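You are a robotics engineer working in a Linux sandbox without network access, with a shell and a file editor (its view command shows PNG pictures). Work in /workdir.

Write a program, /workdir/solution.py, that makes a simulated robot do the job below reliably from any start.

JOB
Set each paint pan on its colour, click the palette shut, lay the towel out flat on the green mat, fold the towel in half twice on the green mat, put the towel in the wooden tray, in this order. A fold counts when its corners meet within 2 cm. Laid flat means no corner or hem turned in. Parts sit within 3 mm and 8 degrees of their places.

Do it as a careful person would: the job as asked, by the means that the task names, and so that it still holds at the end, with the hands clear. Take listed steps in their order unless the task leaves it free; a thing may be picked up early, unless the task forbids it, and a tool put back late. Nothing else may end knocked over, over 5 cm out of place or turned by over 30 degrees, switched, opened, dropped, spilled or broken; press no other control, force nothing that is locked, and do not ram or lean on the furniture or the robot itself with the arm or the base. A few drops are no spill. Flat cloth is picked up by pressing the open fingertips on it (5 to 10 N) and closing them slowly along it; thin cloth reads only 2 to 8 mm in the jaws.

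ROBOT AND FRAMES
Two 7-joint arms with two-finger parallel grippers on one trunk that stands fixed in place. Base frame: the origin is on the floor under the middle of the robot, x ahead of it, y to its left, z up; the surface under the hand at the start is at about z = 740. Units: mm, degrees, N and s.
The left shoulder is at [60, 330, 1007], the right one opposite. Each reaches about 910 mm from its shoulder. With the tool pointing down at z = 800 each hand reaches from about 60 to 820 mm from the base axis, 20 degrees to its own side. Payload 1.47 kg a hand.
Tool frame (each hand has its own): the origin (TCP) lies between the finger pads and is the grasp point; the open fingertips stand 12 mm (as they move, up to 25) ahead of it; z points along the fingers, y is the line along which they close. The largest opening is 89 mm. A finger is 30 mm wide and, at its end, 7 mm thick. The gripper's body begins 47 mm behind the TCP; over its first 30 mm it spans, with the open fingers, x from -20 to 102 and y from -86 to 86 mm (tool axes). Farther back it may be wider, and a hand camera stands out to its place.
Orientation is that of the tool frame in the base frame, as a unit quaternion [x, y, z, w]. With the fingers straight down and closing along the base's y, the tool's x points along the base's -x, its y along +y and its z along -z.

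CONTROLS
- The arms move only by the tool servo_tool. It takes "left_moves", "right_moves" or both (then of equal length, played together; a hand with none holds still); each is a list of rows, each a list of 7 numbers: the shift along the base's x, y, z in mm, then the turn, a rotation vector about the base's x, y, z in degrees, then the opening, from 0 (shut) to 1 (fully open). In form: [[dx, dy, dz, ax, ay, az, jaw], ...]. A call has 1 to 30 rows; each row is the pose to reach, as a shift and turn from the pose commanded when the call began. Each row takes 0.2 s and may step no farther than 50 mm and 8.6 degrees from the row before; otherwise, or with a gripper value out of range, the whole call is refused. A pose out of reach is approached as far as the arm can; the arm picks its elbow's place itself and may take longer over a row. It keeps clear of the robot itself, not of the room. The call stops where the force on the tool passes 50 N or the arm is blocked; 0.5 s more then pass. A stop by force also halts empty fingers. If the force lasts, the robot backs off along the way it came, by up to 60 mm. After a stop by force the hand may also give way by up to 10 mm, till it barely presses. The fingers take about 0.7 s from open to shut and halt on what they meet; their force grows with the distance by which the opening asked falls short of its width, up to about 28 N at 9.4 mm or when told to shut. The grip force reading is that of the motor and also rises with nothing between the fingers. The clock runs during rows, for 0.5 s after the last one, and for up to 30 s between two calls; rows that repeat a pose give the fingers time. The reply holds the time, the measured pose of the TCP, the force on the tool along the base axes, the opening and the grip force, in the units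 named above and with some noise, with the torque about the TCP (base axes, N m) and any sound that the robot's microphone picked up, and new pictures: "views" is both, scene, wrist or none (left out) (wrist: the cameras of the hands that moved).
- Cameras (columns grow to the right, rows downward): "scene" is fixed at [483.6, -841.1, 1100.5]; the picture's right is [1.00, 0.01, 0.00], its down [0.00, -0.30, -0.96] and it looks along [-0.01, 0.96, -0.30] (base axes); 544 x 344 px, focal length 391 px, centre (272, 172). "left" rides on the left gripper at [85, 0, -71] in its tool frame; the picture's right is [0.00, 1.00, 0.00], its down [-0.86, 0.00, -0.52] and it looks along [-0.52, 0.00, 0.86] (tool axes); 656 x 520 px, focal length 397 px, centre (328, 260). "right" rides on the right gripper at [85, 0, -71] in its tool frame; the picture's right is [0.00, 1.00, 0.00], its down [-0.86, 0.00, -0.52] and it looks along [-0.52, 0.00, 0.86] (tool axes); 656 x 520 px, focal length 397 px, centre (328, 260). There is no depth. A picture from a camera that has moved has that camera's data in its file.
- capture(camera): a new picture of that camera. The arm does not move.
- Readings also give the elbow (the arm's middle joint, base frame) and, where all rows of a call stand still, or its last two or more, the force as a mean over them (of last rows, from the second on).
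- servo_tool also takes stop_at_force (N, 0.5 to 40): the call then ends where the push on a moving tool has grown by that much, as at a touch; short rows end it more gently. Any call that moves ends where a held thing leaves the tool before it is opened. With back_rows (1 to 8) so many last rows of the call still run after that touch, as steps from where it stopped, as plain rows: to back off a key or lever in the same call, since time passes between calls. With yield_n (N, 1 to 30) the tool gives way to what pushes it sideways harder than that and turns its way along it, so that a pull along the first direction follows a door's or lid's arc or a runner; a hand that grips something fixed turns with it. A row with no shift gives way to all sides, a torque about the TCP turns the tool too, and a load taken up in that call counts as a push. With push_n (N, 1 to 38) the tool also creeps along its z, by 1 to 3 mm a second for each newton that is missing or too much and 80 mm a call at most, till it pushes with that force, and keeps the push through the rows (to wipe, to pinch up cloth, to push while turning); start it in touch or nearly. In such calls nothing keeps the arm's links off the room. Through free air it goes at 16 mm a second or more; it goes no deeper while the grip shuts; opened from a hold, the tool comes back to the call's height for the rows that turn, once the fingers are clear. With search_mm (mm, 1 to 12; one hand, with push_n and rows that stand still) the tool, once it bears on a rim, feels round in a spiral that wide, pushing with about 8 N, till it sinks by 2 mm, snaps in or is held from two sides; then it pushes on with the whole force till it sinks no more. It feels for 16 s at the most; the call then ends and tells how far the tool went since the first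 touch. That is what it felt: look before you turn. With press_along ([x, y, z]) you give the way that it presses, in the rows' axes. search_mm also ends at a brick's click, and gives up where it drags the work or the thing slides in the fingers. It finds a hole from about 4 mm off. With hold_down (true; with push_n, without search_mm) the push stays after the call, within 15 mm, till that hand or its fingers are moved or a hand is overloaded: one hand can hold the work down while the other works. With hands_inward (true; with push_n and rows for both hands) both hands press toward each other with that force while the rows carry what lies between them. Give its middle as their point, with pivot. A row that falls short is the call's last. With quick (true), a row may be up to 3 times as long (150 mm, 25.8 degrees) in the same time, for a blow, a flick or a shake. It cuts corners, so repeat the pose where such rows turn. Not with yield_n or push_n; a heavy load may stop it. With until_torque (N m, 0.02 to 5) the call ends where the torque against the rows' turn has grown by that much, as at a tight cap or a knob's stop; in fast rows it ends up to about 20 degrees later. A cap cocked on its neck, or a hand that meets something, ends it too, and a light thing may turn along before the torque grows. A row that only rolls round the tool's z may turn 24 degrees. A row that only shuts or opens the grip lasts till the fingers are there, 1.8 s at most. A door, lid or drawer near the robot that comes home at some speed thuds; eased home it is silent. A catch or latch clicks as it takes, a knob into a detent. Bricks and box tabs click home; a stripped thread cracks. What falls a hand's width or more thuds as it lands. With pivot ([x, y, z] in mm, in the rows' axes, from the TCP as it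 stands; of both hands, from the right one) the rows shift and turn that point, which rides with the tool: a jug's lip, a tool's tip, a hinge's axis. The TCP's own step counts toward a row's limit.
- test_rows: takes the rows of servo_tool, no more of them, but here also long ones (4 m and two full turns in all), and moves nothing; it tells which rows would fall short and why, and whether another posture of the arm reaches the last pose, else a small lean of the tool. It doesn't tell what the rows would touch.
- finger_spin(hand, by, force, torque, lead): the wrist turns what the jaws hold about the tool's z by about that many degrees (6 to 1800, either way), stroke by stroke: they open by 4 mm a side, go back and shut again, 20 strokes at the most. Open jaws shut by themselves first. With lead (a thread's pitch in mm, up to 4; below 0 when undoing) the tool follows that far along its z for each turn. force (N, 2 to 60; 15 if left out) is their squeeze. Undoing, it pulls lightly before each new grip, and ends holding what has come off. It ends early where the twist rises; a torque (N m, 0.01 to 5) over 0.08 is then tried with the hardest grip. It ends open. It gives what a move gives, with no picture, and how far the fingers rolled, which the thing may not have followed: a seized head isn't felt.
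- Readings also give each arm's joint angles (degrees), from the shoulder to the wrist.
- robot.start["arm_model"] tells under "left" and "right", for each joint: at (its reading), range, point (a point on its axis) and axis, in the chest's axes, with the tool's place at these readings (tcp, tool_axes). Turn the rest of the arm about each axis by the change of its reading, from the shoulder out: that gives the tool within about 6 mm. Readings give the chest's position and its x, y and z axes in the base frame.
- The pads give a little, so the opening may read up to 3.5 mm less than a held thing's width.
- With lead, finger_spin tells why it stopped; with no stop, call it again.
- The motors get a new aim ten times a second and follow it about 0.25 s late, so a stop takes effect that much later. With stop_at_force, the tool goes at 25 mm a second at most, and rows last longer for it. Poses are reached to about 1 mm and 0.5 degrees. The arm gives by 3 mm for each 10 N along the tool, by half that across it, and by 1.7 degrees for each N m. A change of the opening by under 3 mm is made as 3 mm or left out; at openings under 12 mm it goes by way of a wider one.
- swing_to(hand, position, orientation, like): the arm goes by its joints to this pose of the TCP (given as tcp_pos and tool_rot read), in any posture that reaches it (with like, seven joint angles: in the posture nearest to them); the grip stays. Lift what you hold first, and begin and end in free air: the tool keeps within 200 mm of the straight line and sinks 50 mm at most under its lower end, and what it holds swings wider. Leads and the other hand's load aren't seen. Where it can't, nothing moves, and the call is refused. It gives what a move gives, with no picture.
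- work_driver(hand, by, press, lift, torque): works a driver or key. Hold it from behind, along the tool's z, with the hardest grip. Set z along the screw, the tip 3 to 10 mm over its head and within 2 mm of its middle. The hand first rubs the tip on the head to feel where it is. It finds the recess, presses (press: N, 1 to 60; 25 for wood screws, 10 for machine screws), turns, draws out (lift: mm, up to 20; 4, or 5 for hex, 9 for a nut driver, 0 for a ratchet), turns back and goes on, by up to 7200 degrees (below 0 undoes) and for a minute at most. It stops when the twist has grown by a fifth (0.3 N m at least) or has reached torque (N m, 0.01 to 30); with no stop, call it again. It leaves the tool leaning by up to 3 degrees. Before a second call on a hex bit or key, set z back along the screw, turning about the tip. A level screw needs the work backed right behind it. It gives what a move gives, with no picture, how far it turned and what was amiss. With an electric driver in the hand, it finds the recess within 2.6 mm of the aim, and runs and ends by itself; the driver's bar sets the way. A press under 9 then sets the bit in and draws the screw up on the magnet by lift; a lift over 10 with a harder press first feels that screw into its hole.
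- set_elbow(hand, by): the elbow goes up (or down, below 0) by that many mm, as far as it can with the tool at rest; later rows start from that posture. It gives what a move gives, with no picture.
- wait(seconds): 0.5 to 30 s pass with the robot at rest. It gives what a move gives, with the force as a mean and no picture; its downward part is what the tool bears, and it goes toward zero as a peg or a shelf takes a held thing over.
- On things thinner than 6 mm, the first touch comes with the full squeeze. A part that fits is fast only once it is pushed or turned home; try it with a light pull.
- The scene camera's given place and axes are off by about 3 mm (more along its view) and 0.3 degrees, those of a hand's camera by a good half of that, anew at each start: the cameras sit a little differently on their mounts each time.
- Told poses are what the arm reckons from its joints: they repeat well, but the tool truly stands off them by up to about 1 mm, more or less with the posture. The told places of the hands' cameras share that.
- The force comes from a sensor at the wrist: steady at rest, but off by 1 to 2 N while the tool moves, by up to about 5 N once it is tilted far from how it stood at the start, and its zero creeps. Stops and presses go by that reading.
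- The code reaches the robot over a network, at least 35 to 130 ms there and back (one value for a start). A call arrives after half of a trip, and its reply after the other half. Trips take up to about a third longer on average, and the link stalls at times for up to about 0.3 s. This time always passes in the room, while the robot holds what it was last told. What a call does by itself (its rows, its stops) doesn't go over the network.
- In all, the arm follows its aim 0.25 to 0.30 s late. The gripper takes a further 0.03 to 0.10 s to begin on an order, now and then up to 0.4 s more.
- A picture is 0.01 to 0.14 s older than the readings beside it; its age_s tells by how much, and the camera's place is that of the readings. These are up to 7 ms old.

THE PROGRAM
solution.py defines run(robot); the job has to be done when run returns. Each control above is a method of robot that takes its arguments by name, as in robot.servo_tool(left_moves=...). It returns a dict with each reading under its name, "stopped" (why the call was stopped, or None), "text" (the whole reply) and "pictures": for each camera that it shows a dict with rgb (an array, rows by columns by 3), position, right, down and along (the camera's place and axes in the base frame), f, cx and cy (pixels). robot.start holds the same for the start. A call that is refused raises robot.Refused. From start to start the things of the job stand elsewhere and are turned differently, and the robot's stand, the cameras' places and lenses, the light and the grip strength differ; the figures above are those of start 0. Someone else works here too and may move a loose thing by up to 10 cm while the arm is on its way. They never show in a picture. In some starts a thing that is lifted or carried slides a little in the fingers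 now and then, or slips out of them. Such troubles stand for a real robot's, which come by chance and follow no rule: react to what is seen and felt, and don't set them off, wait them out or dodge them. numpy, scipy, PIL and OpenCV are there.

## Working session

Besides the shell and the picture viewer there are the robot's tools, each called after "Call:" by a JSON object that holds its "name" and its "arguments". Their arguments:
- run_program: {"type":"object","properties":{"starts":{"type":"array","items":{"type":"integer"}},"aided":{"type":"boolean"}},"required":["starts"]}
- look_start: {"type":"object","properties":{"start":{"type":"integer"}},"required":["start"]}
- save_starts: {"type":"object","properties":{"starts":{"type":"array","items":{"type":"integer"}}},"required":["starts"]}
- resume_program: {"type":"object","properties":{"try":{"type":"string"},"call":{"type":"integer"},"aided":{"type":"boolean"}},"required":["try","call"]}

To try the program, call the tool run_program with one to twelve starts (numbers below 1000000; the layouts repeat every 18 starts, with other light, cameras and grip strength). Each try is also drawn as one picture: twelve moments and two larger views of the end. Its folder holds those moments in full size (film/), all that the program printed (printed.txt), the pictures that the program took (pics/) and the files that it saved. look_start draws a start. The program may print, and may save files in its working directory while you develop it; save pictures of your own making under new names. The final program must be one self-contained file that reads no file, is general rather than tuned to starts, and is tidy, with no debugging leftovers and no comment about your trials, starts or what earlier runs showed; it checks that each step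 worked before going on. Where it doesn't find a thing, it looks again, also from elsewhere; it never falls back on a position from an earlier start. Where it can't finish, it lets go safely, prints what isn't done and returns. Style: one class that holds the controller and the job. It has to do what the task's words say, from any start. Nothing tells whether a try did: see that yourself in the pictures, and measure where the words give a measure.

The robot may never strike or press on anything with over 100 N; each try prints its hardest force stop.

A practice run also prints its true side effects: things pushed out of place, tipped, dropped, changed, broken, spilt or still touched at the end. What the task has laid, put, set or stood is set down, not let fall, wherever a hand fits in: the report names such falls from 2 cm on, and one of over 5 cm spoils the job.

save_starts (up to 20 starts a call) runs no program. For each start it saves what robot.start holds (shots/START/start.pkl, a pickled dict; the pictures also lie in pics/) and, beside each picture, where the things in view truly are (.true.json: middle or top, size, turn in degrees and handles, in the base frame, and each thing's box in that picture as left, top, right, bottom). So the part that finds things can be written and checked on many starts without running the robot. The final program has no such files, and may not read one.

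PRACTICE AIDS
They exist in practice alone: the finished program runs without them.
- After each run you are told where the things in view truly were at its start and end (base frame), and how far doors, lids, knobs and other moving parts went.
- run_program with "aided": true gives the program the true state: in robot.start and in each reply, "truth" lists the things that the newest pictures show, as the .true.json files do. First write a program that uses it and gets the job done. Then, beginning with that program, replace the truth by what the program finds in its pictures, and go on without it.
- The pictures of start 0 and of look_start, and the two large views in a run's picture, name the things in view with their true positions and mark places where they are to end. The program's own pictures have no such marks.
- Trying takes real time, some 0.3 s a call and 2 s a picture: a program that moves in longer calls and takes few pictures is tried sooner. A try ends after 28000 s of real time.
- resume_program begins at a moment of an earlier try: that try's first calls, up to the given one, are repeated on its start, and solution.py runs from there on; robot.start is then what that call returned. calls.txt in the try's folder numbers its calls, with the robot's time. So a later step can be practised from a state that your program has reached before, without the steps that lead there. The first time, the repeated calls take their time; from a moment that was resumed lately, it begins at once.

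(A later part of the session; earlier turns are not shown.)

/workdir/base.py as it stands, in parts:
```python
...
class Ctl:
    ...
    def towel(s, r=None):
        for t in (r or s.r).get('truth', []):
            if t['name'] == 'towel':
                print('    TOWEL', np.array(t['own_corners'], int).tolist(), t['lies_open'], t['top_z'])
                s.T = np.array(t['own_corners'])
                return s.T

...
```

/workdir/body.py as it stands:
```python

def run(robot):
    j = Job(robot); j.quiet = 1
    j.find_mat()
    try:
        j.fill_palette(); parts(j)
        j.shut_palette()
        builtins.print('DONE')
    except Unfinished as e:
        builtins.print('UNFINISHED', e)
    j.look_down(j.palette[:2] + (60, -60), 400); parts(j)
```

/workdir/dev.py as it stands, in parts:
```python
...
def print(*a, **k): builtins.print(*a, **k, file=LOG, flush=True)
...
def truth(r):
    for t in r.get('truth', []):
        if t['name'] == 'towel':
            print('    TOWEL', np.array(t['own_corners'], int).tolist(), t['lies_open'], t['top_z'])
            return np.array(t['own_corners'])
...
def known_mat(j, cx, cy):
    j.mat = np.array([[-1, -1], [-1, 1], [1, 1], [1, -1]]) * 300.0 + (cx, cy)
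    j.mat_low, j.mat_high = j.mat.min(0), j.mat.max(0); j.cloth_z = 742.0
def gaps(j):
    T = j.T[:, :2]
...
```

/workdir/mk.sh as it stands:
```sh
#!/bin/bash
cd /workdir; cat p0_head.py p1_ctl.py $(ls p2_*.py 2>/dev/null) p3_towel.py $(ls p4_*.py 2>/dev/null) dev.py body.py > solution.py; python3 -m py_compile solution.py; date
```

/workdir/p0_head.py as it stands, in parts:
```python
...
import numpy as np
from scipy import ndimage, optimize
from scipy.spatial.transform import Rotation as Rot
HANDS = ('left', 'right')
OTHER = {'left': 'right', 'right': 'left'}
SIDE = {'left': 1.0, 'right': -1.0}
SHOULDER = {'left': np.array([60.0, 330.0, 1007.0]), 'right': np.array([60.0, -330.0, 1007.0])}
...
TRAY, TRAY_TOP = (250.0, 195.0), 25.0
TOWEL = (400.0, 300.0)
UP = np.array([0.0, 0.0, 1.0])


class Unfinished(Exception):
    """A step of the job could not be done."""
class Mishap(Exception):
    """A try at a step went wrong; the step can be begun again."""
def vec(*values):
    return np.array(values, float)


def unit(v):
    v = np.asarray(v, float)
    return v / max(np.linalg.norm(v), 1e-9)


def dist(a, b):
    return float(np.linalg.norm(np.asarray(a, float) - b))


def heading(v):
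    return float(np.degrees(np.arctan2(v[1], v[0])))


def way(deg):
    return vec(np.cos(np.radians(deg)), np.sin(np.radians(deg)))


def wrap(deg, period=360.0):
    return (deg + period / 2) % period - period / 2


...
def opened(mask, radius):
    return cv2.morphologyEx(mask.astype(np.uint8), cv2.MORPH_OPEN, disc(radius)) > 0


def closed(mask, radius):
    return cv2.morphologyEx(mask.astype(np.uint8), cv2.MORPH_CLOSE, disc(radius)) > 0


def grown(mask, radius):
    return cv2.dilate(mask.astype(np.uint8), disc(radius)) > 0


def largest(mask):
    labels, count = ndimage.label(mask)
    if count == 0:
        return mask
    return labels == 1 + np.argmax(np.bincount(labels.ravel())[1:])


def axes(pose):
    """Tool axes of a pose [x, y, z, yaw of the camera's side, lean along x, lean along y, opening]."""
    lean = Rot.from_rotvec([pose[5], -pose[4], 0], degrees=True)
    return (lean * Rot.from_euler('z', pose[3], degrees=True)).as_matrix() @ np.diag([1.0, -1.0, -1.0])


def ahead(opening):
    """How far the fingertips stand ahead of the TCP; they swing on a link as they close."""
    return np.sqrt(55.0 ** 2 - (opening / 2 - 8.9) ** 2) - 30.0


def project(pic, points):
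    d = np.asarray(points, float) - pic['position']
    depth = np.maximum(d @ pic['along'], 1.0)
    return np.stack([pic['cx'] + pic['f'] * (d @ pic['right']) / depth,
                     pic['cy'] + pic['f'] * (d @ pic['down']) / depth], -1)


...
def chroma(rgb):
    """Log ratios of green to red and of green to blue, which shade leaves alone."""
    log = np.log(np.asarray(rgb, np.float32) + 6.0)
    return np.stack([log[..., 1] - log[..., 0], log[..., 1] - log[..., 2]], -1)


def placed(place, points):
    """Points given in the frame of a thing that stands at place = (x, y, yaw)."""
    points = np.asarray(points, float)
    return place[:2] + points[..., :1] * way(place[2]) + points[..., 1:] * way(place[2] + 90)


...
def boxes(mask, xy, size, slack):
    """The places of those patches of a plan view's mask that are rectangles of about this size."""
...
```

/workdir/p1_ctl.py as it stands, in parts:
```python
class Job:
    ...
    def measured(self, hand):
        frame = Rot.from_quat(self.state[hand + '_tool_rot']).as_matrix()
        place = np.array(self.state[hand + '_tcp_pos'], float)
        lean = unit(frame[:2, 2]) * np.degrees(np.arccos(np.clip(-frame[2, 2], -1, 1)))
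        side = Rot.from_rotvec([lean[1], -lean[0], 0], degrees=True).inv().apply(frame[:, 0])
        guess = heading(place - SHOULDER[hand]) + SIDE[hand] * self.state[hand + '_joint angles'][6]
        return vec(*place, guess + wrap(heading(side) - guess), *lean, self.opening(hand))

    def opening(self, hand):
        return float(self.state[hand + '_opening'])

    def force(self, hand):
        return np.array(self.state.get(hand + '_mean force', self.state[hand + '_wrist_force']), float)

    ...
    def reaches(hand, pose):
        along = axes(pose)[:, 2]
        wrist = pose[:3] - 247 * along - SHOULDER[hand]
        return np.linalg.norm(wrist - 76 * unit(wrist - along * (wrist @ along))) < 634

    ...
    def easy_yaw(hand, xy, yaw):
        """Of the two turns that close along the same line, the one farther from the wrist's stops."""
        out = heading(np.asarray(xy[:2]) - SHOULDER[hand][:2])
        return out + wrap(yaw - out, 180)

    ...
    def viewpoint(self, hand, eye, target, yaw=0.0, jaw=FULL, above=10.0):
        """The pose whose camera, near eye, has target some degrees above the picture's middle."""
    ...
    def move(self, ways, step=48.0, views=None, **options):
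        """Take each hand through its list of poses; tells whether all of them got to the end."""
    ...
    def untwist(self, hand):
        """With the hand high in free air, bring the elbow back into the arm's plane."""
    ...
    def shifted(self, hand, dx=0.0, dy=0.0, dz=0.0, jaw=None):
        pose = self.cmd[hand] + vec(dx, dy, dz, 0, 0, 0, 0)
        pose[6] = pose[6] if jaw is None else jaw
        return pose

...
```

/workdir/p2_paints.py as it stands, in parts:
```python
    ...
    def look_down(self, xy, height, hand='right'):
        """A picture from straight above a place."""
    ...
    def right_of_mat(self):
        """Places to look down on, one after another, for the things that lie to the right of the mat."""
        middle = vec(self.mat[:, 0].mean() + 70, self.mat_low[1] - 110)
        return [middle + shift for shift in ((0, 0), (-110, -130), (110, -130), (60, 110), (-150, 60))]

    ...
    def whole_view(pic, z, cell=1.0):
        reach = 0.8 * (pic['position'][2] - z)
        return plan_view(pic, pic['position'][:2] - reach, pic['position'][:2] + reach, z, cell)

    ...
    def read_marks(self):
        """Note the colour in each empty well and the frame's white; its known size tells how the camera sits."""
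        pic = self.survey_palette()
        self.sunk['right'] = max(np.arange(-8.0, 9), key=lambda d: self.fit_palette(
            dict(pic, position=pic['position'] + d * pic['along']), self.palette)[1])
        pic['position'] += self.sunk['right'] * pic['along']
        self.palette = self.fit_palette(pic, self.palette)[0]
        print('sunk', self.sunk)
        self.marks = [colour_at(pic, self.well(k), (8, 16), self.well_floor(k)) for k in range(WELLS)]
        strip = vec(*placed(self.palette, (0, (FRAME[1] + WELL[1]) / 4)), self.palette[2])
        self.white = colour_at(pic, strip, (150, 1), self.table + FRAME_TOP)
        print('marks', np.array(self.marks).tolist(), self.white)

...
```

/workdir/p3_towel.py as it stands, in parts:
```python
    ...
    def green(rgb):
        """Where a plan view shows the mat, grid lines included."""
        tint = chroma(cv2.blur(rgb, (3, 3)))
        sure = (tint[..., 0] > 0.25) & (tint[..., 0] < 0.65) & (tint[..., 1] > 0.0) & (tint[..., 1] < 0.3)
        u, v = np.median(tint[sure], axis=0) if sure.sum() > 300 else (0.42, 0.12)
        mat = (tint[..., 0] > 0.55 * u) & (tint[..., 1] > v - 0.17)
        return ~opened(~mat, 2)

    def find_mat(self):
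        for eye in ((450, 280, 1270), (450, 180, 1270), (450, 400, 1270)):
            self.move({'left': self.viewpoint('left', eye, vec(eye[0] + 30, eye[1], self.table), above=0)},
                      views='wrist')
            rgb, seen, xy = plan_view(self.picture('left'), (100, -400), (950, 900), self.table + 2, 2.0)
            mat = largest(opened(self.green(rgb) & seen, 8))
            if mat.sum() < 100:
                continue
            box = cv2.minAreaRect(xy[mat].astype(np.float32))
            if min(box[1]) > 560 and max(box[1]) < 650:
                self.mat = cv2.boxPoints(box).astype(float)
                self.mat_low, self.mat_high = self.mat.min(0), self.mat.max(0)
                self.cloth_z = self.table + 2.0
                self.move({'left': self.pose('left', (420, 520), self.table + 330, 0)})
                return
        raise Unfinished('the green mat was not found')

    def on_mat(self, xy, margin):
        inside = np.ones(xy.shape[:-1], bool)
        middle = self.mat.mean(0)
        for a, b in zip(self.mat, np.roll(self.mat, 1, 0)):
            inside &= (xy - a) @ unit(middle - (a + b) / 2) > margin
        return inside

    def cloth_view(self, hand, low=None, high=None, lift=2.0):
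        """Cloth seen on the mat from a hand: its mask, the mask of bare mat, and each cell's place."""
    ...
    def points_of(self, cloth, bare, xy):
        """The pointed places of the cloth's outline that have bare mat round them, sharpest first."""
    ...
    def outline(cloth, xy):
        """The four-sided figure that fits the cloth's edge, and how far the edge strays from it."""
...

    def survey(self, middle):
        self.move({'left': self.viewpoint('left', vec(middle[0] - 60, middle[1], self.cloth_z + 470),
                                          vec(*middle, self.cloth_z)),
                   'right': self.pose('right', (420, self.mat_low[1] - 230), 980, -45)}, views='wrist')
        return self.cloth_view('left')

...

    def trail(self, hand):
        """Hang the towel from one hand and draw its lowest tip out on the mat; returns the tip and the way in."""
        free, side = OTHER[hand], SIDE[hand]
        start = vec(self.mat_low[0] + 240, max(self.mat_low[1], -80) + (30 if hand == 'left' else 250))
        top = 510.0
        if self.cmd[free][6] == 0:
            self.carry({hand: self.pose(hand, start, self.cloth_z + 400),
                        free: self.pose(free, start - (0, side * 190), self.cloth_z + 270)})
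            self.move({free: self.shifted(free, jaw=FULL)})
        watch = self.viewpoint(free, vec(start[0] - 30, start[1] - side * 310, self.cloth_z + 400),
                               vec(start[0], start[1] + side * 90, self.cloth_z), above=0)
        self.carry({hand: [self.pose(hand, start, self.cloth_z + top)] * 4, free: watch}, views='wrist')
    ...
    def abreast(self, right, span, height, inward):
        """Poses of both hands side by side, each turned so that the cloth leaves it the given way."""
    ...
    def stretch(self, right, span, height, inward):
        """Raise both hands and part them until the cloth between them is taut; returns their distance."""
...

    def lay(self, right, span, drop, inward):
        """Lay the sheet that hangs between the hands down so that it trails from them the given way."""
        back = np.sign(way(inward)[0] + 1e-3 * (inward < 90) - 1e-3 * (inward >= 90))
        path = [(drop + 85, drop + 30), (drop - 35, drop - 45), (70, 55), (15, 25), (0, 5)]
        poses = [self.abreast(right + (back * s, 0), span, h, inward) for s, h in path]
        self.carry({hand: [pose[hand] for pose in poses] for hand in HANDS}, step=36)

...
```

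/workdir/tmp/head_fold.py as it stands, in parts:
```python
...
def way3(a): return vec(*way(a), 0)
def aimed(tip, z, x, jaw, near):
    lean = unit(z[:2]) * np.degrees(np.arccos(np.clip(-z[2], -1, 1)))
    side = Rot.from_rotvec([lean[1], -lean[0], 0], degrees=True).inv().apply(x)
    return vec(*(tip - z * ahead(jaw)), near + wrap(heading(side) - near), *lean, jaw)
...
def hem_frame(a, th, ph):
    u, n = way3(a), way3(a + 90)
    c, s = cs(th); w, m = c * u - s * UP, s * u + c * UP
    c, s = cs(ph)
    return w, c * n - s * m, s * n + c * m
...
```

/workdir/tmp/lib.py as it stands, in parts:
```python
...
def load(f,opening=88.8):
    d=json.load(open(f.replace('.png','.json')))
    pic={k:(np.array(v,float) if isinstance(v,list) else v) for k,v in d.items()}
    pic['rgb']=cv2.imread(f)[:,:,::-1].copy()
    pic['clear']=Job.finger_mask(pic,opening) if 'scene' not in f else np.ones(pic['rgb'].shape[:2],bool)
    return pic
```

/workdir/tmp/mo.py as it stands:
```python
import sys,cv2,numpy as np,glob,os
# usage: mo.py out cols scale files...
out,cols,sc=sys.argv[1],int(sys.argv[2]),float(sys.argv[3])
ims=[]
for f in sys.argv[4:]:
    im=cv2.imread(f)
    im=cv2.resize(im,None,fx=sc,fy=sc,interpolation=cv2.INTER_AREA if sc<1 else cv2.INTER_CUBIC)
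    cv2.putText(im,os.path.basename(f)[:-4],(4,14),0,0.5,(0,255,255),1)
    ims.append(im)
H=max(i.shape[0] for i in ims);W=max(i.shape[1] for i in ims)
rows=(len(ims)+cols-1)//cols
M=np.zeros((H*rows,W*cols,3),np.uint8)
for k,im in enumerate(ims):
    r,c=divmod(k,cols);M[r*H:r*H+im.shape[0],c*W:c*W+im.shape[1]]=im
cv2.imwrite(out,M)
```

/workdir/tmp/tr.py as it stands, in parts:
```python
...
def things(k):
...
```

```bash
cd /workdir && cp p3_towel.py tmp/p3_old.py && python3 - <<'P'
import re
s=open('p3_towel.py').read()
head=s[:s.index("    def survey(self, middle):")]
head=head.replace("""                self.cloth_z = self.table + 2.0
                self.move({'left': self.pose('left', (420, 520), self.table + 330, 0)})
""","""                self.cloth_z = self.table + 2.0
                self.line = max(self.mat_low[1] + 75, 20)
                self.move({'left': self.parked('left')})
""")
new='''    def parked(self, hand):
        xy = (420, 520) if hand == 'left' else (420, self.mat_low[1] - 200)
        return self.pose(hand, xy, self.table + 300, 0, max(self.cmd[hand][6], 30))

    def survey(self, middle):
        """The cloth on the mat as the left hand sees it from above, with the right hand out of the way."""
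        eye = vec(middle[0] - 60, middle[1], self.cloth_z + 470)
        self.move({'left': self.viewpoint('left', eye, vec(*middle, self.cloth_z)), 'right': self.parked('right')},
                  views='wrist')
        view = self.cloth_view('left')
        for hand in HANDS:
            self.untwist(hand)
        return view

    def towel_view(self, spot):
        """The towel, on the mat or off it, as the right hand sees it from above: its mask and each cell's place."""
        rgb, seen, xy = self.whole_view(self.look_down(spot, 430), self.table + 12, 2.0)
        tint = chroma(cv2.blur(rgb, (3, 3))) - self.grey
        beige = (tint[..., 1] > 0.06) & (abs(tint[..., 0] + 0.05) < 0.1)
        near = self.on_mat(xy, -80) | self.on_mat(xy + (0, 250), -80) & (xy[..., 0] > self.mat_low[0])
        cloth = seen & near & np.where(self.on_mat(xy, 12), ~self.green(rgb), beige)
        cloth = largest(opened(closed(opened(cloth, 2), 8), 14))
        self.show(rgb, cloth, seen)
        return cloth, xy

    # ------------------------------------------------------------------ handling cloth

    def flush(self, hand, point, z, yaw, jaw):
        """The pose that has both fingertips on the level z."""
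        pose = self.pose(hand, point, z, yaw, jaw, give=way(yaw))
        pose[2] += 15 * abs(axes(pose)[2, 0])
        return pose

    def has_cloth(self, hand):
        return self.cmd[hand][6] == 0 and self.opening(hand) > 0.7

    def pinch(self, grips, span, z, press=8.0):
        """Press the open fingertips on the cloth, close them slowly along it and lift; tells whether all hold it."""
        level = {hand: z for hand in grips}

        def pose(hand, jaw, height=0.0, rub=0.0):
            point, yaw = grips[hand]
            return self.flush(hand, point + rub * way(yaw), level[hand] + height, yaw, jaw)

        self.move({hand: [pose(hand, span, 50), pose(hand, span, 14), pose(hand, span, 5)] + [pose(hand, span)] * 3
                   for hand in grips}, step=[48] + [30] * 5)
        for hand in grips:
            level[hand] -= np.clip(0.3 * (press - self.force(hand)[2]), -6, 6)
        jaws = (*np.linspace(span, 13, int(span / 9)), 0, 0, 0)
        self.move({hand: [pose(hand, jaw, rub=0.6 * (-1) ** k) for k, jaw in enumerate(jaws)] for hand in grips})
        self.move({hand: self.shifted(hand, dz=30) for hand in grips})
        return all(self.has_cloth(hand) for hand in grips)

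    def slide(self, strokes, press=4.0):
        """Press the shut fingertips on the cloth and draw it along, from the first point of a stroke to the second."""
        level = {hand: self.cloth_z for hand in strokes}
        yaws = {hand: self.easy_yaw(hand, a, heading(b - a) + 90) for hand, (a, b) in strokes.items()}
        if len(strokes) == 2:
            yaws = {hand: SIDE[hand] * 90 + wrap(yaw - 90, 180) for hand, yaw in yaws.items()}
        leans = {hand: max((self.pose(hand, p, self.cloth_z, yaws[hand], 0)[4:6] for p in stroke), key=np.linalg.norm)
                 for hand, stroke in strokes.items()}

        def pose(hand, end, height=0.0):
            pose = self.pose(hand, strokes[hand][end], level[hand] + height, yaws[hand], 0, leans[hand])
            pose[2] += abs(axes(pose)[2, :2]) @ (15, 7)
            return pose

        self.move({hand: [pose(hand, 0, 60), pose(hand, 0, 14), pose(hand, 0, 5)] + [pose(hand, 0)] * 3
                   for hand in strokes}, step=[48] + [30] * 5)
        for hand in strokes:
            level[hand] -= np.clip(0.3 * (press - self.force(hand)[2]), -6, 4)
        self.move({hand: [pose(hand, 0), pose(hand, 1), pose(hand, 1), pose(hand, 1, 45)] for hand in strokes},
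                  step=[16, 16, 16, 30])

    def carry(self, ways, **options):
        """Move with cloth in the shut jaws, and make sure that it is still there."""
        self.move(ways, **options)
        if any(self.cmd[hand][6] == 0 and not self.has_cloth(hand) for hand in ways):
            raise Mishap('the towel slipped out')

    def let_go(self, hands, jaw=44.0):
        self.move({hand: [self.shifted(hand, dz=1.5, jaw=jaw), self.shifted(hand, dz=3, jaw=jaw),
                          self.shifted(hand, dz=70, jaw=jaw)] for hand in hands}, step=36)

    def set_down(self):
        """After a mishap: lower whatever cloth the hands still hold onto the mat, let go and draw back."""
        held = [hand for hand in HANDS if self.has_cloth(hand)]
        for hand in set(HANDS) - set(held):
            self.move({hand: [self.shifted(hand, dz=50, jaw=44), self.parked(hand)]})
        if held:
            spots = {'right': vec(400, self.line + 40), 'left': vec(400, self.line + 190)}
            high = max(self.table + 150, *(self.tips(hand)[2] for hand in held))
            self.move({hand: [self.pose(hand, spots[hand] + (130, 0), high),
                              self.pose(hand, spots[hand], self.cloth_z + 20)] for hand in held})
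            self.let_go(held)
            self.move({hand: self.parked(hand) for hand in held})

    def take_towel(self, spots):
        """Look for the towel from above these places and pinch it up with the right hand, wherever it lies."""
        for spot in spots:
            for _ in range(3):
                cloth, xy = self.towel_view(spot)
                depth = 2.0 * ndimage.distance_transform_edt(cloth)
                if depth.max() < 40:
                    break
                point = min(xy[depth > min(50, depth.max() - 4)], key=lambda p: dist(p, SHOULDER['right'][:2]))
                yaw = heading(point - SHOULDER['right'][:2]) - 50 * self.reaches('right', vec(*point, self.table + 30, 0, 0, 0))
                print('heap', point, depth.max(), yaw)
                self.move({'right': self.flush('right', point, self.table + 100, yaw, 60)})
                if self.pinch({'right': (point, yaw)}, 60, self.table + 5):
                    inward = unit(vec(480, self.line + 150) - point)
                    self.carry({'right': [self.pose('right', point + 40 * inward, self.table + 140),
                                          self.pose('right', point + 130 * inward, self.table + 380)]})
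                    return
                self.let_go(['right'])
        raise Unfinished('the towel could not be found and picked up')

    def take_corner(self, hand, point, inward):
        """Look at a corner from close by and pinch a pleat across it, well clear of its tip."""
        yaw = self.easy_yaw(hand, point, heading(inward) + 90)
        for span in (46, 54, 60):
            self.move({hand: self.flush(hand, point + 30 * inward, self.cloth_z + 90, yaw, span)}, views='wrist')
            found = [p for p in self.points_of(*self.cloth_view(hand, point - 130, point + 130)) if dist(p[0], point) < 70]
            print('corner', hand, point.round(), inward.round(2), found)
            if not found:
                raise Mishap('the corner is not where it was seen')
            point, inward, _ = min(found, key=lambda p: dist(p[0], point))
            yaw += wrap(heading(inward) + 90 - yaw, 180)
            self.facing[hand] = wrap(yaw - heading(inward))
            if self.pinch({hand: (point + (span - 2) * inward, yaw)}, span, self.cloth_z, 8 + 2 * (span > 46)):
                return
        raise Mishap('the corner cannot be pinched up')

'''
rest=s[s.index("    def trail(self, hand):"):s.index("    def lay(self, right, span, drop, inward):")]
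rest=rest.replace("max(self.mat_low[1], -80) + (30 if hand == 'left' else 250))","max(self.mat_low[1], -80) + (30 if hand == 'left' else 280))")
tail='''    def lay(self, right, span, inward, path, step):
        """Lay down the sheet that hangs between the hands; path tells their x, height and how far they close in."""
        poses = [self.abreast(right + (x, close), span - 2 * close, height, inward) for x, height, close in path]
        self.carry({hand: [pose[hand] for pose in poses] for hand in HANDS}, step=step)

    # ------------------------------------------------------------------ spreading the towel

    def spread(self):
        """From any hold of the right hand: get two opposite corners, then a long hem, and lay the towel down by it."""
        hand, y = 'right', self.line
        for turn in range(5):
            self.take_corner(OTHER[hand], *self.trail(hand))
            hand = OTHER[hand]
            if turn:
                span = self.stretch(vec(290, y), 316, 275, 90)
                if span > 335:
                    break
        else:
            raise Mishap('no two opposite corners were found')
        held = vec(600, y)
        self.lay(held, span, 90, [(-320, 265, 0), (-200, 190, 0), (-70, 55, 0), (-15, 25, 0), (0, 5, 0)], 36)
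        self.let_go(['left'])
        self.move({'left': self.viewpoint('left', vec(420, y + 260, self.cloth_z + 470), vec(480, y + 260, self.cloth_z))},
                  views='wrist')
        points = [p for p in self.points_of(*self.cloth_view('left')) if p[0][0] < 480 and 270 < dist(p[0], held) < 420]
        print(points)
        if not points:
            raise Mishap('the corner at the end of the long hem is hidden')
        self.take_corner('left', *max(points, key=lambda p: dist(p[0], held))[:2])
        self.carry({'left': self.pose('left', (540, y + 270), 900), 'right': self.pose('right', held, 900)})
        span = self.stretch(vec(650, y), 270, 310, 45)
        self.lay(vec(330, y), span, 45, [(330, 290, 0), (215, 215, 0), (55, 70, 0), (-25, 45, 0), (-25, 30, 0), (8, 7, 12)],
                 [48, 36, 36, 30, 20, 14])
        self.let_go(HANDS)

    def smooth(self):
        """Draw the towel on by its far corners until it lies flat; returns its corners."""
        quad, stray = self.outline(*self.survey((440, self.line + 150))[::2])
        print('quad', None if quad is None else quad.round().tolist(), stray)
        if quad is None:
            raise Mishap('the towel does not lie open')
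        ahead_, across = unit(quad[1] + quad[2] - quad[0] - quad[3]), unit(quad[2] - quad[1])
        starts = {'right': quad[1] - 20 * ahead_ + 24 * across, 'left': quad[2] - 20 * ahead_ - 24 * across}
        self.slide({hand: (start, start + (115, 2 * SIDE[hand])) for hand, start in starts.items()})
        quad, stray = self.outline(*self.survey((510, self.line + 150))[::2])
        print('quad', None if quad is None else quad.round().tolist(), stray)
        if stray > 14:
            raise Mishap('the towel does not lie flat')
        return quad
'''
open('p3_towel.py','w').write(head+new+rest+tail)

open('p4_fold.py','w').write('''
    # ------------------------------------------------------------------ folding the towel and putting it away

    def fold_lengthwise(self, quad, start):
        """Lift the towel by the middles of its short hems and lay it down doubled, with the right hand at start."""
        ends = {'right': quad[:2].mean(0), 'left': quad[2:].mean(0)}
        yaw = heading(ends['left'] - ends['right'])
        if not self.pinch({hand: (ends[hand] - SIDE[hand] * 16 * way(yaw), yaw) for hand in HANDS}, 46, self.cloth_z):
            raise Mishap('the hems cannot be pinched up')
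        half, across = dist(*ends.values()) / 2 - 14.5, way(SLANT + 90)
        middle = start + half * way(SLANT)

        def both(middle, yaw, height, lean):
            return {hand: self.pose(hand, middle + SIDE[hand] * half * way(yaw), self.cloth_z + height, yaw,
                                    lean=lean * way(yaw + 90), give=way(yaw + 90)) for hand in HANDS}

        for poses, step in (
                ([both(quad.mean(0), yaw, 155, 0)] * 2 + [both(middle + 165 * across, SLANT, 155, 25)] * 3, 30),
                ([both(middle + 130 * across, SLANT, 120, 25), both(middle + 35 * across, SLANT, 30, 30),
                  both(middle, SLANT, 9, 30)], 22)):
            self.carry({hand: [pose[hand] for pose in poses] for hand in HANDS}, step=step)
        self.let_go(['left'], 22)

    def hand_over(self, start):
        """Raise the strip's end by its crease, so that the left hand can take the doubled hem by its faces."""
        crease = vec(*(start + 22 * way(SLANT)), self.cloth_z + 100)
        inward, down = hem_axes(20, 45)
        hem = crease - 16 * inward + 78 * down
        raised = aimed(crease, down, inward, 0, SLANT)
        inward, down = hem_axes(32, 45)

        def bite(depth, jaw, lift=0.0):
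            tips = hem + (0, 0, lift) + (depth + ahead(jaw) - ahead(0)) * inward
            return aimed(tips, inward, -down, jaw, SLANT - 90)

        self.carry({'right': raised,
                    'left': [self.pose('left', start + 250 * way(SLANT + 90) + 120 * way(SLANT), 930, SLANT - 45, 50),
                             self.pose('left', start + 170 * way(SLANT + 90), 880, SLANT - 60, 50), bite(-55, 50, 15)]})
        self.move({'left': [bite(-45, 50)] * 3}, views='wrist')
        self.carry({'left': [bite(20, jaw) for jaw in (50, 50, 25, 0, 0)]}, step=25, views='wrist')
        loose = self.shifted('right', jaw=16)
        self.move({'right': [loose, loose - vec(*(35 * axes(loose)[:, 2]), 0, 0, 0, 0),
                             self.pose('right', start + (40, -110), 930, 0, 16)]}, step=[30, 30, 48])

    def fold_across(self):
        """Turn the strip's end over like a page and lay its corners on those of the far end."""
        base, along, across = self.tips('left')[:2], way(SLANT), way(SLANT + 90)

        def page(run, side, height, tilt):
            inward, down = hem_axes(tilt, 0)
            return aimed(vec(*(base + run * along + side * across), self.cloth_z + height), inward, -down, 0, SLANT - 90)

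        self.carry({'left': [page(0, 22, 70, 38), page(0, 22, 130, 60), page(15, 22, 185, 80), page(80, 22, 178, 85)]},
                   step=24, views='wrist')
        cloth, bare, xy = self.cloth_view('left', lift=3.0)
        points = xy[cloth & grown(bare, 1)] - base
        points = points[np.linalg.norm(points - 284 * along - 60 * across, axis=1) < 70]
        if not len(points):
            raise Mishap('the far end of the towel is not where it should be')
        corner = points[np.argmax(points @ (along + across))]
        run, side = corner @ along - 12, corner @ across - 52
        print('far corner', base + corner, run, side)
        self.carry({'left': [page(run - 90, side, 135, 110), page(run - 25, side, 70, 125), page(run, side, 15, 132)]},
                   step=20, views='wrist')
        loose = self.shifted('left', jaw=13)
        self.move({'left': [loose, loose, loose + vec(*(22 * along), 12, 0, 0, 0, 0),
                            self.pose('left', base + run * along, self.cloth_z + 90, jaw=13)]}, step=[20, 20, 15, 40])
        self.pat(base + corner - 18 * along - 22 * across)
        return base + corner - 100 * along - 75 * across

    def pat(self, point):
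        """Press the layers down where the left hand has held them."""
        poses = [self.pose('left', point, self.cloth_z + height, SLANT - 90, 13) for height in (60, 25, 5, 5, 50)]
        self.move({'left': poses}, step=[48, 30, 10, 10, 25])

    def check_packet(self, middle):
        """The middle of the folded towel's last crease, and the way from there to its corners."""
        cloth, _, xy = self.survey(middle)
        points = xy[cloth]
        if len(points) < 20000:
            raise Mishap('the folded towel is not where it should be')
        yaw = SLANT + wrap(cv2.minAreaRect(points.astype(np.float32))[2] - SLANT, 90)
        run, side = points @ way(yaw), points @ way(yaw + 90)
        print('packet', yaw, np.ptp(run), np.ptp(side), len(points))
        if not (185 < np.ptp(run) < 225 and 135 < np.ptp(side) < 175):
            raise Mishap('the folds are not even')
        middle = np.percentile(side, (2, 98)).mean()
        return run[abs(side - middle) < 15].min() * way(yaw) + middle * way(yaw + 90), yaw

    def locate_tray(self):
        """The tray's place, turned so that it points to the mat."""
        for spot in [self.mat_low + (190, -150)] + self.right_of_mat():
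            rgb, seen, xy = self.whole_view(self.look_down(spot, 430), self.table + TRAY_TOP, 2.0)
            tint = chroma(cv2.blur(rgb, (3, 3))) - self.grey
            wood = opened(closed(opened(seen & (tint[..., 0] < -0.1) & (tint[..., 1] > 0.08), 1), 3), 5)
            self.show(rgb, wood, seen)
            for place in boxes(wood, xy, TRAY, 22):
                print('tray', place)
                return vec(*place[:2], 90 + wrap(place[2] - 90, 180))
        raise Unfinished('the tray was not found')

    def tow(self, crease, yaw, tray):
        """Bite the folded towel's crease and tow it, with its corners trailing, off the mat and into the tray."""
        turn, inner = self.easy_yaw('right', crease, yaw + 90) - yaw, crease + 27 * way(yaw)

        def bite(jaw, height, rub=0.0):
            return self.pose('right', inner - jaw / 2 * way(yaw) + rub * way(yaw + 90),
                             self.cloth_z + height + 2.8 - jaw / 32, yaw + turn, jaw, lean=3.6 * way(yaw))

        def towing(xy, height, back, lean):
            return self.pose('right', xy, self.cloth_z + height, yaw + turn + wrap(back - yaw), 0, lean=lean * way(back))

        self.move({'right': [bite(44, 80), bite(44, 25), bite(44, 8)] + [bite(44, 0)] * 3,
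                   'left': self.parked('left')}, step=[48] + [30] * 5)
        height = -np.clip(0.3 * (3 - self.force('right')[2]), -4, 2)
        self.carry({'right': [bite(jaw, height, 0.6 * (-1) ** k) for k, jaw in enumerate((44, 36, 28, 20, 13, 0, 0, 0))]})
        ends = [inner + 130 * way(yaw), placed(tray, (140, 0))]
        bend = dist(*ends) / 2.6
        tail = interpolate.CubicHermiteSpline((0, 1), ends, [-3 * bend * way(yaw), -3 * bend * way(tray[2])])
        self.carry({'right': [towing(tail(t) + 130 * unit(tail(t, 1)), min(60, 20 + 160 * t), heading(-tail(t, 1)),
                                     min(40, 10 + 96 * t)) for t in np.linspace(0, 1, 9)]}, step=36, views='wrist')
        self.carry({'right': [towing(placed(tray, (run, 0)), height, tray[2], lean)
                              for run, height, lean in ((-28, 50, 40), (-78, 22, 35), (-78, 15, 35))]}, step=24)
        loose, back = self.shifted('right', jaw=16), -way(tray[2])
        self.move({'right': [loose, loose, loose + vec(*(18 * back), 22, 0, 0, 0, 0),
                             loose + vec(*(45 * back), 90, 0, 0, 0, 0)]}, step=[20, 20, 15, 40])

    def check_tray(self, tray):
        self.move({'right': self.parked('right')})
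        self.untwist('right')
        cloth, xy = self.towel_view(tray[:2] + (60, 0))
        points = placed(vec(0, 0, -tray[2]), xy[cloth] - tray[:2])
        print('in tray', len(points) * 4, points.min(0), points.max(0))
        if len(points) < 6000 or (abs(points) > np.divide(TRAY, 2) + 3).any():
            raise Mishap('the towel does not lie folded in the tray')

    def fold_towel(self, quad):
        start = vec(420, np.clip(self.mat_low[1] + 125, 60, 140))
        self.fold_lengthwise(quad, start)
        self.hand_over(start)
        return self.check_packet(self.fold_across())

    def stow_towel(self, crease, yaw):
        tray = self.locate_tray()
        self.tow(crease, yaw, tray)
        self.check_tray(tray)
''')
s=open('p0_head.py').read()
s=s.replace("from scipy import ndimage, optimize","from scipy import interpolate, ndimage, optimize")
s=s.replace("UP = np.array([0.0, 0.0, 1.0])\n","SLANT = 45.0                                     # the way the doubled towel is laid, so that both hands reach its end\n")
s=s.replace('''def project(pic, points):''','''def aimed(tips, z, x, jaw, near):
    """The pose with the fingertips at tips and these tool axes, and with its yaw nearest to near."""
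    lean = unit(z[:2]) * np.degrees(np.arccos(np.clip(-z[2], -1, 1)))
    side = Rot.from_rotvec([lean[1], -lean[0], 0], degrees=True).inv().apply(x)
    return vec(*(tips - z * ahead(jaw)), near + wrap(heading(side) - near), *lean, jaw)


def hem_axes(tilt, roll):
    """The ways into the doubled towel and along its short hem, when that end is tilted up and rolled."""
    return Rot.from_euler('ZYX', [SLANT, tilt, -roll], degrees=True).as_matrix().T[:2]


def project(pic, points):''')
open('p0_head.py','w').write(s)
s=open('p1_ctl.py').read()
s=s.replace('''        frame = Rot.from_quat(self.state[hand + '_tool_rot']).as_matrix()
        place = np.array(self.state[hand + '_tcp_pos'], float)
        lean = unit(frame[:2, 2]) * np.degrees(np.arccos(np.clip(-frame[2, 2], -1, 1)))
        side = Rot.from_rotvec([lean[1], -lean[0], 0], degrees=True).inv().apply(frame[:, 0])
        guess = heading(place - SHOULDER[hand]) + SIDE[hand] * self.state[hand + '_joint angles'][6]
        return vec(*place, guess + wrap(heading(side) - guess), *lean, self.opening(hand))
''','''        x, _, z = Rot.from_quat(self.state[hand + '_tool_rot']).as_matrix().T
        place, jaw = np.array(self.state[hand + '_tcp_pos'], float), self.opening(hand)
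        guess = heading(place - SHOULDER[hand]) + SIDE[hand] * self.state[hand + '_joint angles'][6]
        return aimed(place + z * ahead(jaw), z, x, jaw, guess)
''')
open('p1_ctl.py','w').write(s)
s=open('p2_paints.py').read()
s=s.replace('''        print('marks',''','''        tints = chroma(pic['rgb'][pic['clear']])
        self.grey = np.median(tints[(abs(tints) < 0.2).all(1)], axis=0)
        print('marks',''')
open('p2_paints.py','w').write(s)
s=open('dev.py').read()
s=s.replace("j.cloth_z = 742.0\n","j.cloth_z = 742.0; j.line = max(j.mat_low[1] + 75, 20)\n")
s=s.replace("""            print('    TOWEL', np.array(t['own_corners'], int).tolist(), t['lies_open'], t['top_z'])""","""            T = np.array(t['own_corners'])
            print('    TOWEL', T.astype(int).tolist(), t['lies_open'], t['top_z'], [round(dist(T[a], T[b])) for a, b in ((0, 3), (1, 2), (0, 1), (2, 3), (0, 2), (1, 3))])""")
s+='''
def grey(j):
    pic = j.look_down(j.right_of_mat()[0], 430)
    tints = chroma(pic['rgb'][pic['clear']])
    j.grey = np.median(tints[(abs(tints) < 0.2).all(1)], axis=0); print('grey', j.grey)
'''
open('dev.py','w').write(s)
open('body.py','w').write('''
def run(robot):
    j = Job(robot)
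    j.find_mat(); grey(j)
    try:
        j.take_towel([j.mat_low + (450, -100)] + j.right_of_mat())
        j.spread()
        quad = j.smooth()
        builtins.print('FLAT')
        pk = j.fold_towel(quad)
        builtins.print('FOLDED', [round(dist(j.T[a], j.T[b])) for a, b in ((0, 3), (1, 2), (0, 1), (2, 3), (0, 2), (1, 3))])
        j.stow_towel(*pk)
        builtins.print('DONE', [round(dist(j.T[a], j.T[b])) for a, b in ((0, 3), (1, 2), (0, 1), (2, 3), (0, 2), (1, 3))])
    except (Unfinished, Mishap) as e:
        builtins.print('UNFINISHED', e)
''')
P
./mk.sh; cat > tmp/t9.py <<'P'
import sys,glob; sys.path.insert(0,'tmp')
from lib import *
from tr import things
exec(open('tmp/head_fold.py').read().split('def ends')[0].split('def cs')[1].join(['UP=vec(0,0,1)\ndef way3(a): return vec(*way(a), 0)\ndef cs','']))
print(np.array(hem_frame(45,32,45)[:2]), hem_axes(32,45))
ims=[]
for r in sorted(glob.glob('runs/049_*')+glob.glob('runs/05[01]_*'))[3:]:
    k=int(r.split('start')[1])%18
    T=things(k)
    t=[x for x in T if x['name']=='towel'][0]; m=[x for x in T if 'mat' in x['name']][0]
    m=np.array(m.get('centre',m.get('top'))[:2])
    pic=load(sorted(glob.glob(r+'/pics/*right.png'))[1])
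    j=Job.__new__(Job); j.table=740; known_mat(j,*m)
    tints = chroma(pic['rgb'][pic['clear']]); j.grey = np.median(tints[(abs(tints) < 0.2).all(1)], axis=0)
    j.look_down=lambda *a:pic
    def show(rgb,mask,seen):
        im=np.clip(rgb[:,:,::-1],0,255).astype(np.uint8).copy()
        cs,_=cv2.findContours(mask.astype(np.uint8),cv2.RETR_LIST,cv2.CHAIN_APPROX_NONE); cv2.drawContours(im,cs,-1,(0,0,255),1)
        ims.append(cv2.resize(im[::-1,::-1],(344,344))[20:200,40:300])
    j.show=show
    cloth,xy=j.towel_view(0)
    depth=2*ndimage.distance_transform_edt(cloth)
    point = min(xy[depth > min(50, depth.max() - 4)], key=lambda p: dist(p, SHOULDER['right'][:2]))
    sys.stdout.write(f"{r} {j.grey.round(2)} {depth.max():.0f} {(point-t['centre'][:2]).round()}\n")
cv2.imwrite('tmp/m.png',np.vstack([np.hstack(ims[i:i+4]) for i in (0,4,8)]))
P
sed -i 's/^print(np.array(hem/builtins.print(np.array(hem/' tmp/t9.py; python3 tmp/t9.py
```

```text
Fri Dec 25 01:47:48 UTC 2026
[[ 0.59966056  0.59966056 -0.52991926]
 [-0.76495963  0.23504037 -0.59966056]] [[ 0.59966056  0.59966056 -0.52991926]
 [-0.76495963  0.23504037 -0.59966056]]
runs/049_start4 [ 0.03 -0.08] 63 [-50.  63.]
runs/049_start5 [ 0.03 -0.1 ] 70 [-61.  48.]
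runs/049_start6 [ 0.02 -0.06] 54 [-30.  59.]
runs/050_start1 [ 0.02 -0.05] 67 [-56.  67.]
runs/050_start10 [ 0.01 -0.05] 68 [-49.  36.]
runs/050_start2 [ 0.01 -0.06] 62 [-47.  60.]
runs/050_start7 [ 0.01 -0.06] 75 [-62.  43.]
runs/050_start8 [-0.04 -0.02] 72 [-66.  30.]
runs/050_start9 [ 0.   -0.08] 68 [-54.  51.]
runs/051_start10 [ 0.01 -0.05] 70 [-49.  36.]
runs/051_start11 [-0.03 -0.03] 69 [-48.  58.]
runs/051_start12 [ 0.03 -0.05] 70 [-60.  43.]
runs/051_start8 [-0.03 -0.02] 72 [-67.  31.]
```

View /workdir/tmp/m.png

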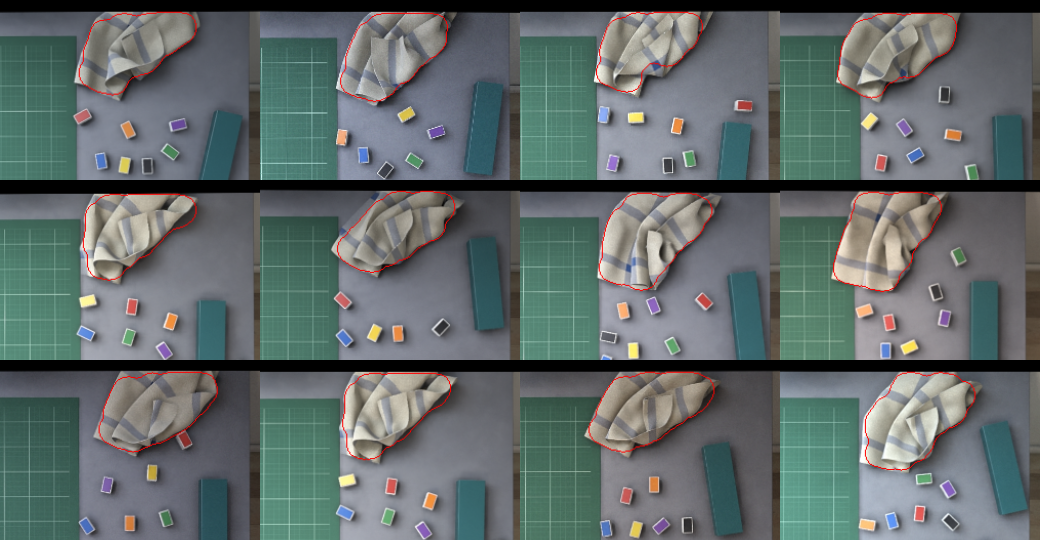

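```bash
cd /workdir && python3 tmp/mo.py tmp/m.png 2 1.0 shots/0/pics/000_scene.png shots/17/pics/000_scene.png; cat shots/17/pics/000_scene.json
```

```text
{"position": [695.8, -696.4, 1223.8], "right": [0.9531, 0.3027, 0.0], "down": [0.1296, -0.4079, -0.9038], "along": [-0.2736, 0.8614, -0.4279], "f": 393.1, "cx": 272.0, "cy": 172.0, "age_s": 0.12}
```

View /workdir/tmp/m.png

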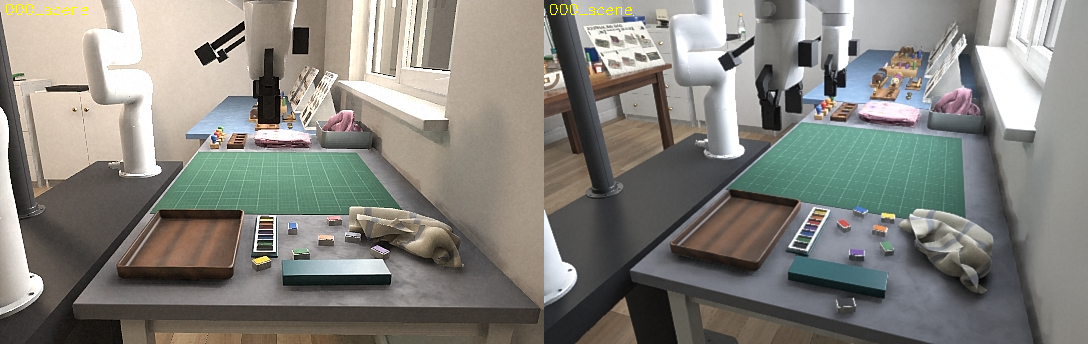

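```bash
cd /workdir && python3 - <<'P'
s=open('p3_towel.py').read()
s=s.replace("yaw = heading(point - SHOULDER['right'][:2]) - 50 * self.reaches('right', vec(*point, self.table + 30, 0, 0, 0))","yaw = heading(point - SHOULDER['right'][:2])")
open('p3_towel.py','w').write(s)
P
./mk.sh
```

```text
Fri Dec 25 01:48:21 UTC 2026
```

Call:
{"name": "run_program", "arguments": {"starts": [8,17], "aided": true}}

```text
start 8: the program ran to its end; ended at 72 s after 35 calls; force stops 0; side effects: paint towel is still touched; picture: runs/052_start8/film.png
truly, at the start (base frame, mm): pocket palette middle [465.0, -260.0, 745.0], turned -90.0 degrees; paint pan middle [522.0, -208.0, 747.0], turned -89.0 degrees; paint pan middle [529.0, -255.0, 747.0], turned 24.0 degrees; paint pan middle [636.0, -307.0, 747.0], turned -73.0 degrees; paint pan middle [706.0, -352.0, 747.0], turned 116.0 degrees; paint pan middle [577.0, -216.0, 747.0], turned 101.0 degrees; paint pan middle [600.0, -167.0, 747.0], turned -162.0 degrees; paint pan middle [585.0, -324.0, 747.0], turned -102.0 degrees; palette lid middle [568.0, -400.0, 750.0], turned 0.0 degrees; towel middle [759.0, -222.0, 757.0], its own corners [[765.0, -195.0, 741.0], [840.0, -308.0, 742.0], [755.0, -219.0, 781.0], [662.0, -131.0, 743.0]], 26% lying open; green mat top [490.0, 155.0, 742.0], turned 90.0 degrees; cloth tray top [318.0, -300.0, 745.0], turned -90.0 degrees; wooden tray middle [318.0, -300.0, 752.0], turned -90.0 degrees
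truly, at the end (base frame, mm): pocket palette middle [465.0, -260.0, 745.0], turned -90.0 degrees; paint pan middle [636.0, -307.0, 747.0], turned -73.0 degrees; paint pan middle [706.0, -352.0, 747.0], turned 116.0 degrees; paint pan middle [600.0, -167.0, 747.0], turned -162.0 degrees; palette lid middle [568.0, -400.0, 750.0], turned 0.0 degrees; towel middle [558.0, 210.0, 747.0], its own corners [[618.0, 427.0, 750.0], [390.0, 165.0, 743.0], [585.0, -6.0, 743.0], [450.0, 233.0, 747.0]], 55% lying open; green mat top [490.0, 155.0, 742.0], turned 90.0 degrees; cloth tray top [318.0, -300.0, 745.0], turned -90.0 degrees; wooden tray middle [318.0, -300.0, 752.0], turned -90.0 degrees; fabric stamp middle [242.0, 515.0, 766.0], turned -76.0 degrees
UNFINISHED the corner at the end of the long hem is hidden

start 17: the program ran to its end; ended at 114 s after 51 calls; force stops 0; side effects: none; picture: runs/052_start17/film.png
truly, at the start (base frame, mm): pocket palette middle [465.0, -10.0, 745.0], turned -90.0 degrees; paint pan middle [554.0, 90.0, 747.0], turned 70.0 degrees; paint pan middle [619.0, 84.0, 747.0], turned -86.0 degrees; paint pan middle [592.0, -210.0, 747.0], turned -66.0 degrees; paint pan middle [634.0, -33.0, 747.0], turned 32.0 degrees; paint pan middle [531.0, 22.0, 747.0], turned 47.0 degrees; paint pan middle [610.0, 27.0, 747.0], turned -96.0 degrees; paint pan middle [581.0, -72.0, 747.0], turned -79.0 degrees; palette lid middle [562.0, -146.0, 750.0], turned 2.0 degrees; towel middle [758.0, 4.0, 759.0], its own corners [[744.0, 9.0, 741.0], [821.0, -92.0, 742.0], [775.0, -38.0, 787.0], [681.0, 112.0, 743.0]], 26% lying open; green mat top [490.0, 405.0, 742.0], turned 90.0 degrees; cloth tray top [318.0, -50.0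, 745.0], turned -90.0 degrees; wooden tray middle [318.0, -50.0, 752.0], turned -90.0 degrees
truly, at the end (base frame, mm): pocket palette middle [465.0, -10.0, 745.0], turned -90.0 degrees; paint pan middle [554.0, 90.0, 747.0], turned 70.0 degrees; paint pan middle [619.0, 84.0, 747.0], turned -86.0 degrees; paint pan middle [592.0, -210.0, 747.0], turned -66.0 degrees; paint pan middle [634.0, -33.0, 747.0], turned 32.0 degrees; paint pan middle [531.0, 22.0, 747.0], turned 47.0 degrees; paint pan middle [610.0, 27.0, 747.0], turned -96.0 degrees; paint pan middle [581.0, -72.0, 747.0], turned -79.0 degrees; palette lid middle [562.0, -146.0, 750.0], turned 2.0 degrees; towel middle [475.0, 330.0, 744.0], its own corners [[649.0, 502.0, 745.0], [589.0, 119.0, 745.0], [345.0, 160.0, 743.0], [365.0, 536.0, 743.0]], 95% lying open; green mat top [490.0, 405.0, 742.0], turned 90.0 degrees; cloth tray top [318.0, -50.0, 745.0], turned -90.0 degrees; wooden tray middle [318.0, -50.0, 752.0], turned -90.0 degrees
UNFINISHED the towel does not lie flat
```

```bash
cd /workdir; cat > tmp/lg.sh <<'P'
#!/bin/bash
# lg.sh run_start : log without call lines (keeps notes)
grep -v '^\[[0-9]* ' /workdir/runs/$1/log.txt | sed 's/array//g; s/np.float64//g; s/\(\.[0-9]\)[0-9]*/\1/g; s/, /,/g' | cut -c1-${2:-150}
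grep '^\[[0-9]* ' /workdir/runs/$1/log.txt | grep -i 'reach\|stop\|block' | sed 's/F\[[^]]*\]//g' | cut -c1-260
P
chmod +x tmp/lg.sh; tmp/lg.sh 052_start8; echo; tmp/lg.sh 052_start17; python3 tmp/mo.py tmp/m.png 6 0.38 runs/052_start8/v*.png runs/052_start17/v*.png
```

```text
    TOWEL [[765,-195,741],[840,-308,742],[755,-219,781],[662,-131,743]] 0.2 794.0 [121,129,136,134,48,251]
    TOWEL [[765,-195,741],[840,-308,742],[755,-219,781],[662,-131,743]] 0.2 794.0 [121,129,136,134,48,251]
grey [-0.0 -0.0]
    TOWEL [[765,-195,741],[840,-308,742],[755,-219,781],[662,-131,743]] 0.2 794.0 [121,129,136,134,48,251]
heap [ 693.1 -190.2] 71.0 12.4
    TOWEL [[454,263,963],[440,163,980],[423,169,1104],[408,227,1063]] 0.1 1269.0 [116,125,102,73,172,110]
length 333.4
tip [462.9 136.1] [431.9 -80.         905.4] (([ 0.2,-0.9]),(82.0))
    TOWEL [[463,140,745],[425,32,743],[427,-134,775],[393,7,745]] 0.2 929.0 [150,169,115,148,278,41]
corner left [463. 136.] [ 0.2 -0.9] [(([464.9,137.1]),([ 0.2,-0.9 ]),(80.4))]
    TOWEL [[439,-37,1232],[487,-99,933],[418,-81,831],[395,-1,1036]] 0.1 1265.0 [204,124,309,221,404,169]
length 451.9
tip [390.9  25.1] [ 431.9  230.         1023.9] (([0.0,0.9]),(96.7))
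    TOWEL [[437,247,1007],[474,161,743],[393,25,744],[381,260,809]] 0.2 1039.0 [206,158,280,244,347,151]
corner right [391.  25.] [0.0 1.  ] [(([394.9, 26.1]),([-0.0, 0.9 ]),(95.3))]
stretch 316 -0.1
stretch 332 0.2
stretch 348 0.2
stretch 364 0.5
stretch 374 0.6
    TOWEL [[618,427,750],[390,165,743],[585,-6,743],[450,233,747]] 0.5 771.0 [257,259,347,275,434,91]
[]

    TOWEL [[744,9,741],[821,-92,742],[775,-38,787],[681,112,743]] 0.2 799.0 [121,84,127,182,73,247]
    TOWEL [[744,9,741],[821,-92,742],[775,-38,787],[681,112,743]] 0.2 799.0 [121,84,127,182,73,247]
grey [ 0.0 -0.0 ]
    TOWEL [[744,9,741],[821,-92,742],[775,-38,787],[681,112,743]] 0.2 799.0 [121,84,127,182,73,247]
heap [731.6   6.0] 77.8 26.5
    TOWEL [[526,408,1095],[452,389,1095],[473,376,1252],[459,433,1099]] 0.1 1293.0 [72,159,76,164,169,45]
length 300.0
tip [518. 240.] [432. 108. 872.] (([-0.2,-0.9 ]),(102.3))
tip [507. 297.] [432. 108. 802.] (([-0.2,-0.9]),(90.2))
    TOWEL [[510,296,744],[461,211,743],[472,98,787],[405,212,744]] 0.2 850.0 [134,122,98,139,206,56]
corner left [507. 297.] [-0.2  -0.9] [(([511.,294.]),([-0.3,-0.9]),(87.1))]
    TOWEL [[426,162,1268],[410,184,941],[392,103,832],[404,202,1055]] 0.0 1272.0 [218,137,328,244,441,116]
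length 473.5
tip [412. 228.] [ 432.          418.         1045.5] (([0.0,0.9 ]),(113.2))
    TOWEL [[427,444,1061],[448,406,743],[382,246,745],[405,483,849]] 0.1 1065.0 [217,173,321,260,376,138]
corner right [412. 228.] [0.0 1.  ] [(([414.,218.]),([-0.1, 0.9]),(102.1))]
stretch 316 -0.1
stretch 332 0.1
stretch 348 0.8
    TOWEL [[578,566,753],[531,263,743],[566,153,743],[387,445,743]] 0.5 776.0 [226,115,307,342,413,232]
[(([387.,444.]),([ 0.9,-0.2]),(105.5))]
    TOWEL [[578,566,753],[531,263,743],[566,153,743],[387,445,743]] 0.5 776.0 [226,115,307,342,413,232]
corner left [387. 444.] [ 0.9 -0.2] [(([389.,442.]),([ 0.9,-0.2]),(103.8))]
stretch 270 0.0
stretch 286 0.0
stretch 302 0.0
stretch 318 1.9
    TOWEL [[535,500,745],[475,120,745],[342,158,743],[318,521,743]] 0.6 777.0 [218,138,385,364,393,431]
quad [[272.0,155.0],[480.0,115.0],[543.0,496.0],[298.0,530.0]] 37.0
    TOWEL [[649,502,745],[589,119,745],[345,160,743],[365,536,743]] 0.9 761.0 [286,247,388,377,458,473]
quad [[322.0,159.0],[587.0,113.0],[649.0,500.0],[344.0,545.0]] 23.4
```

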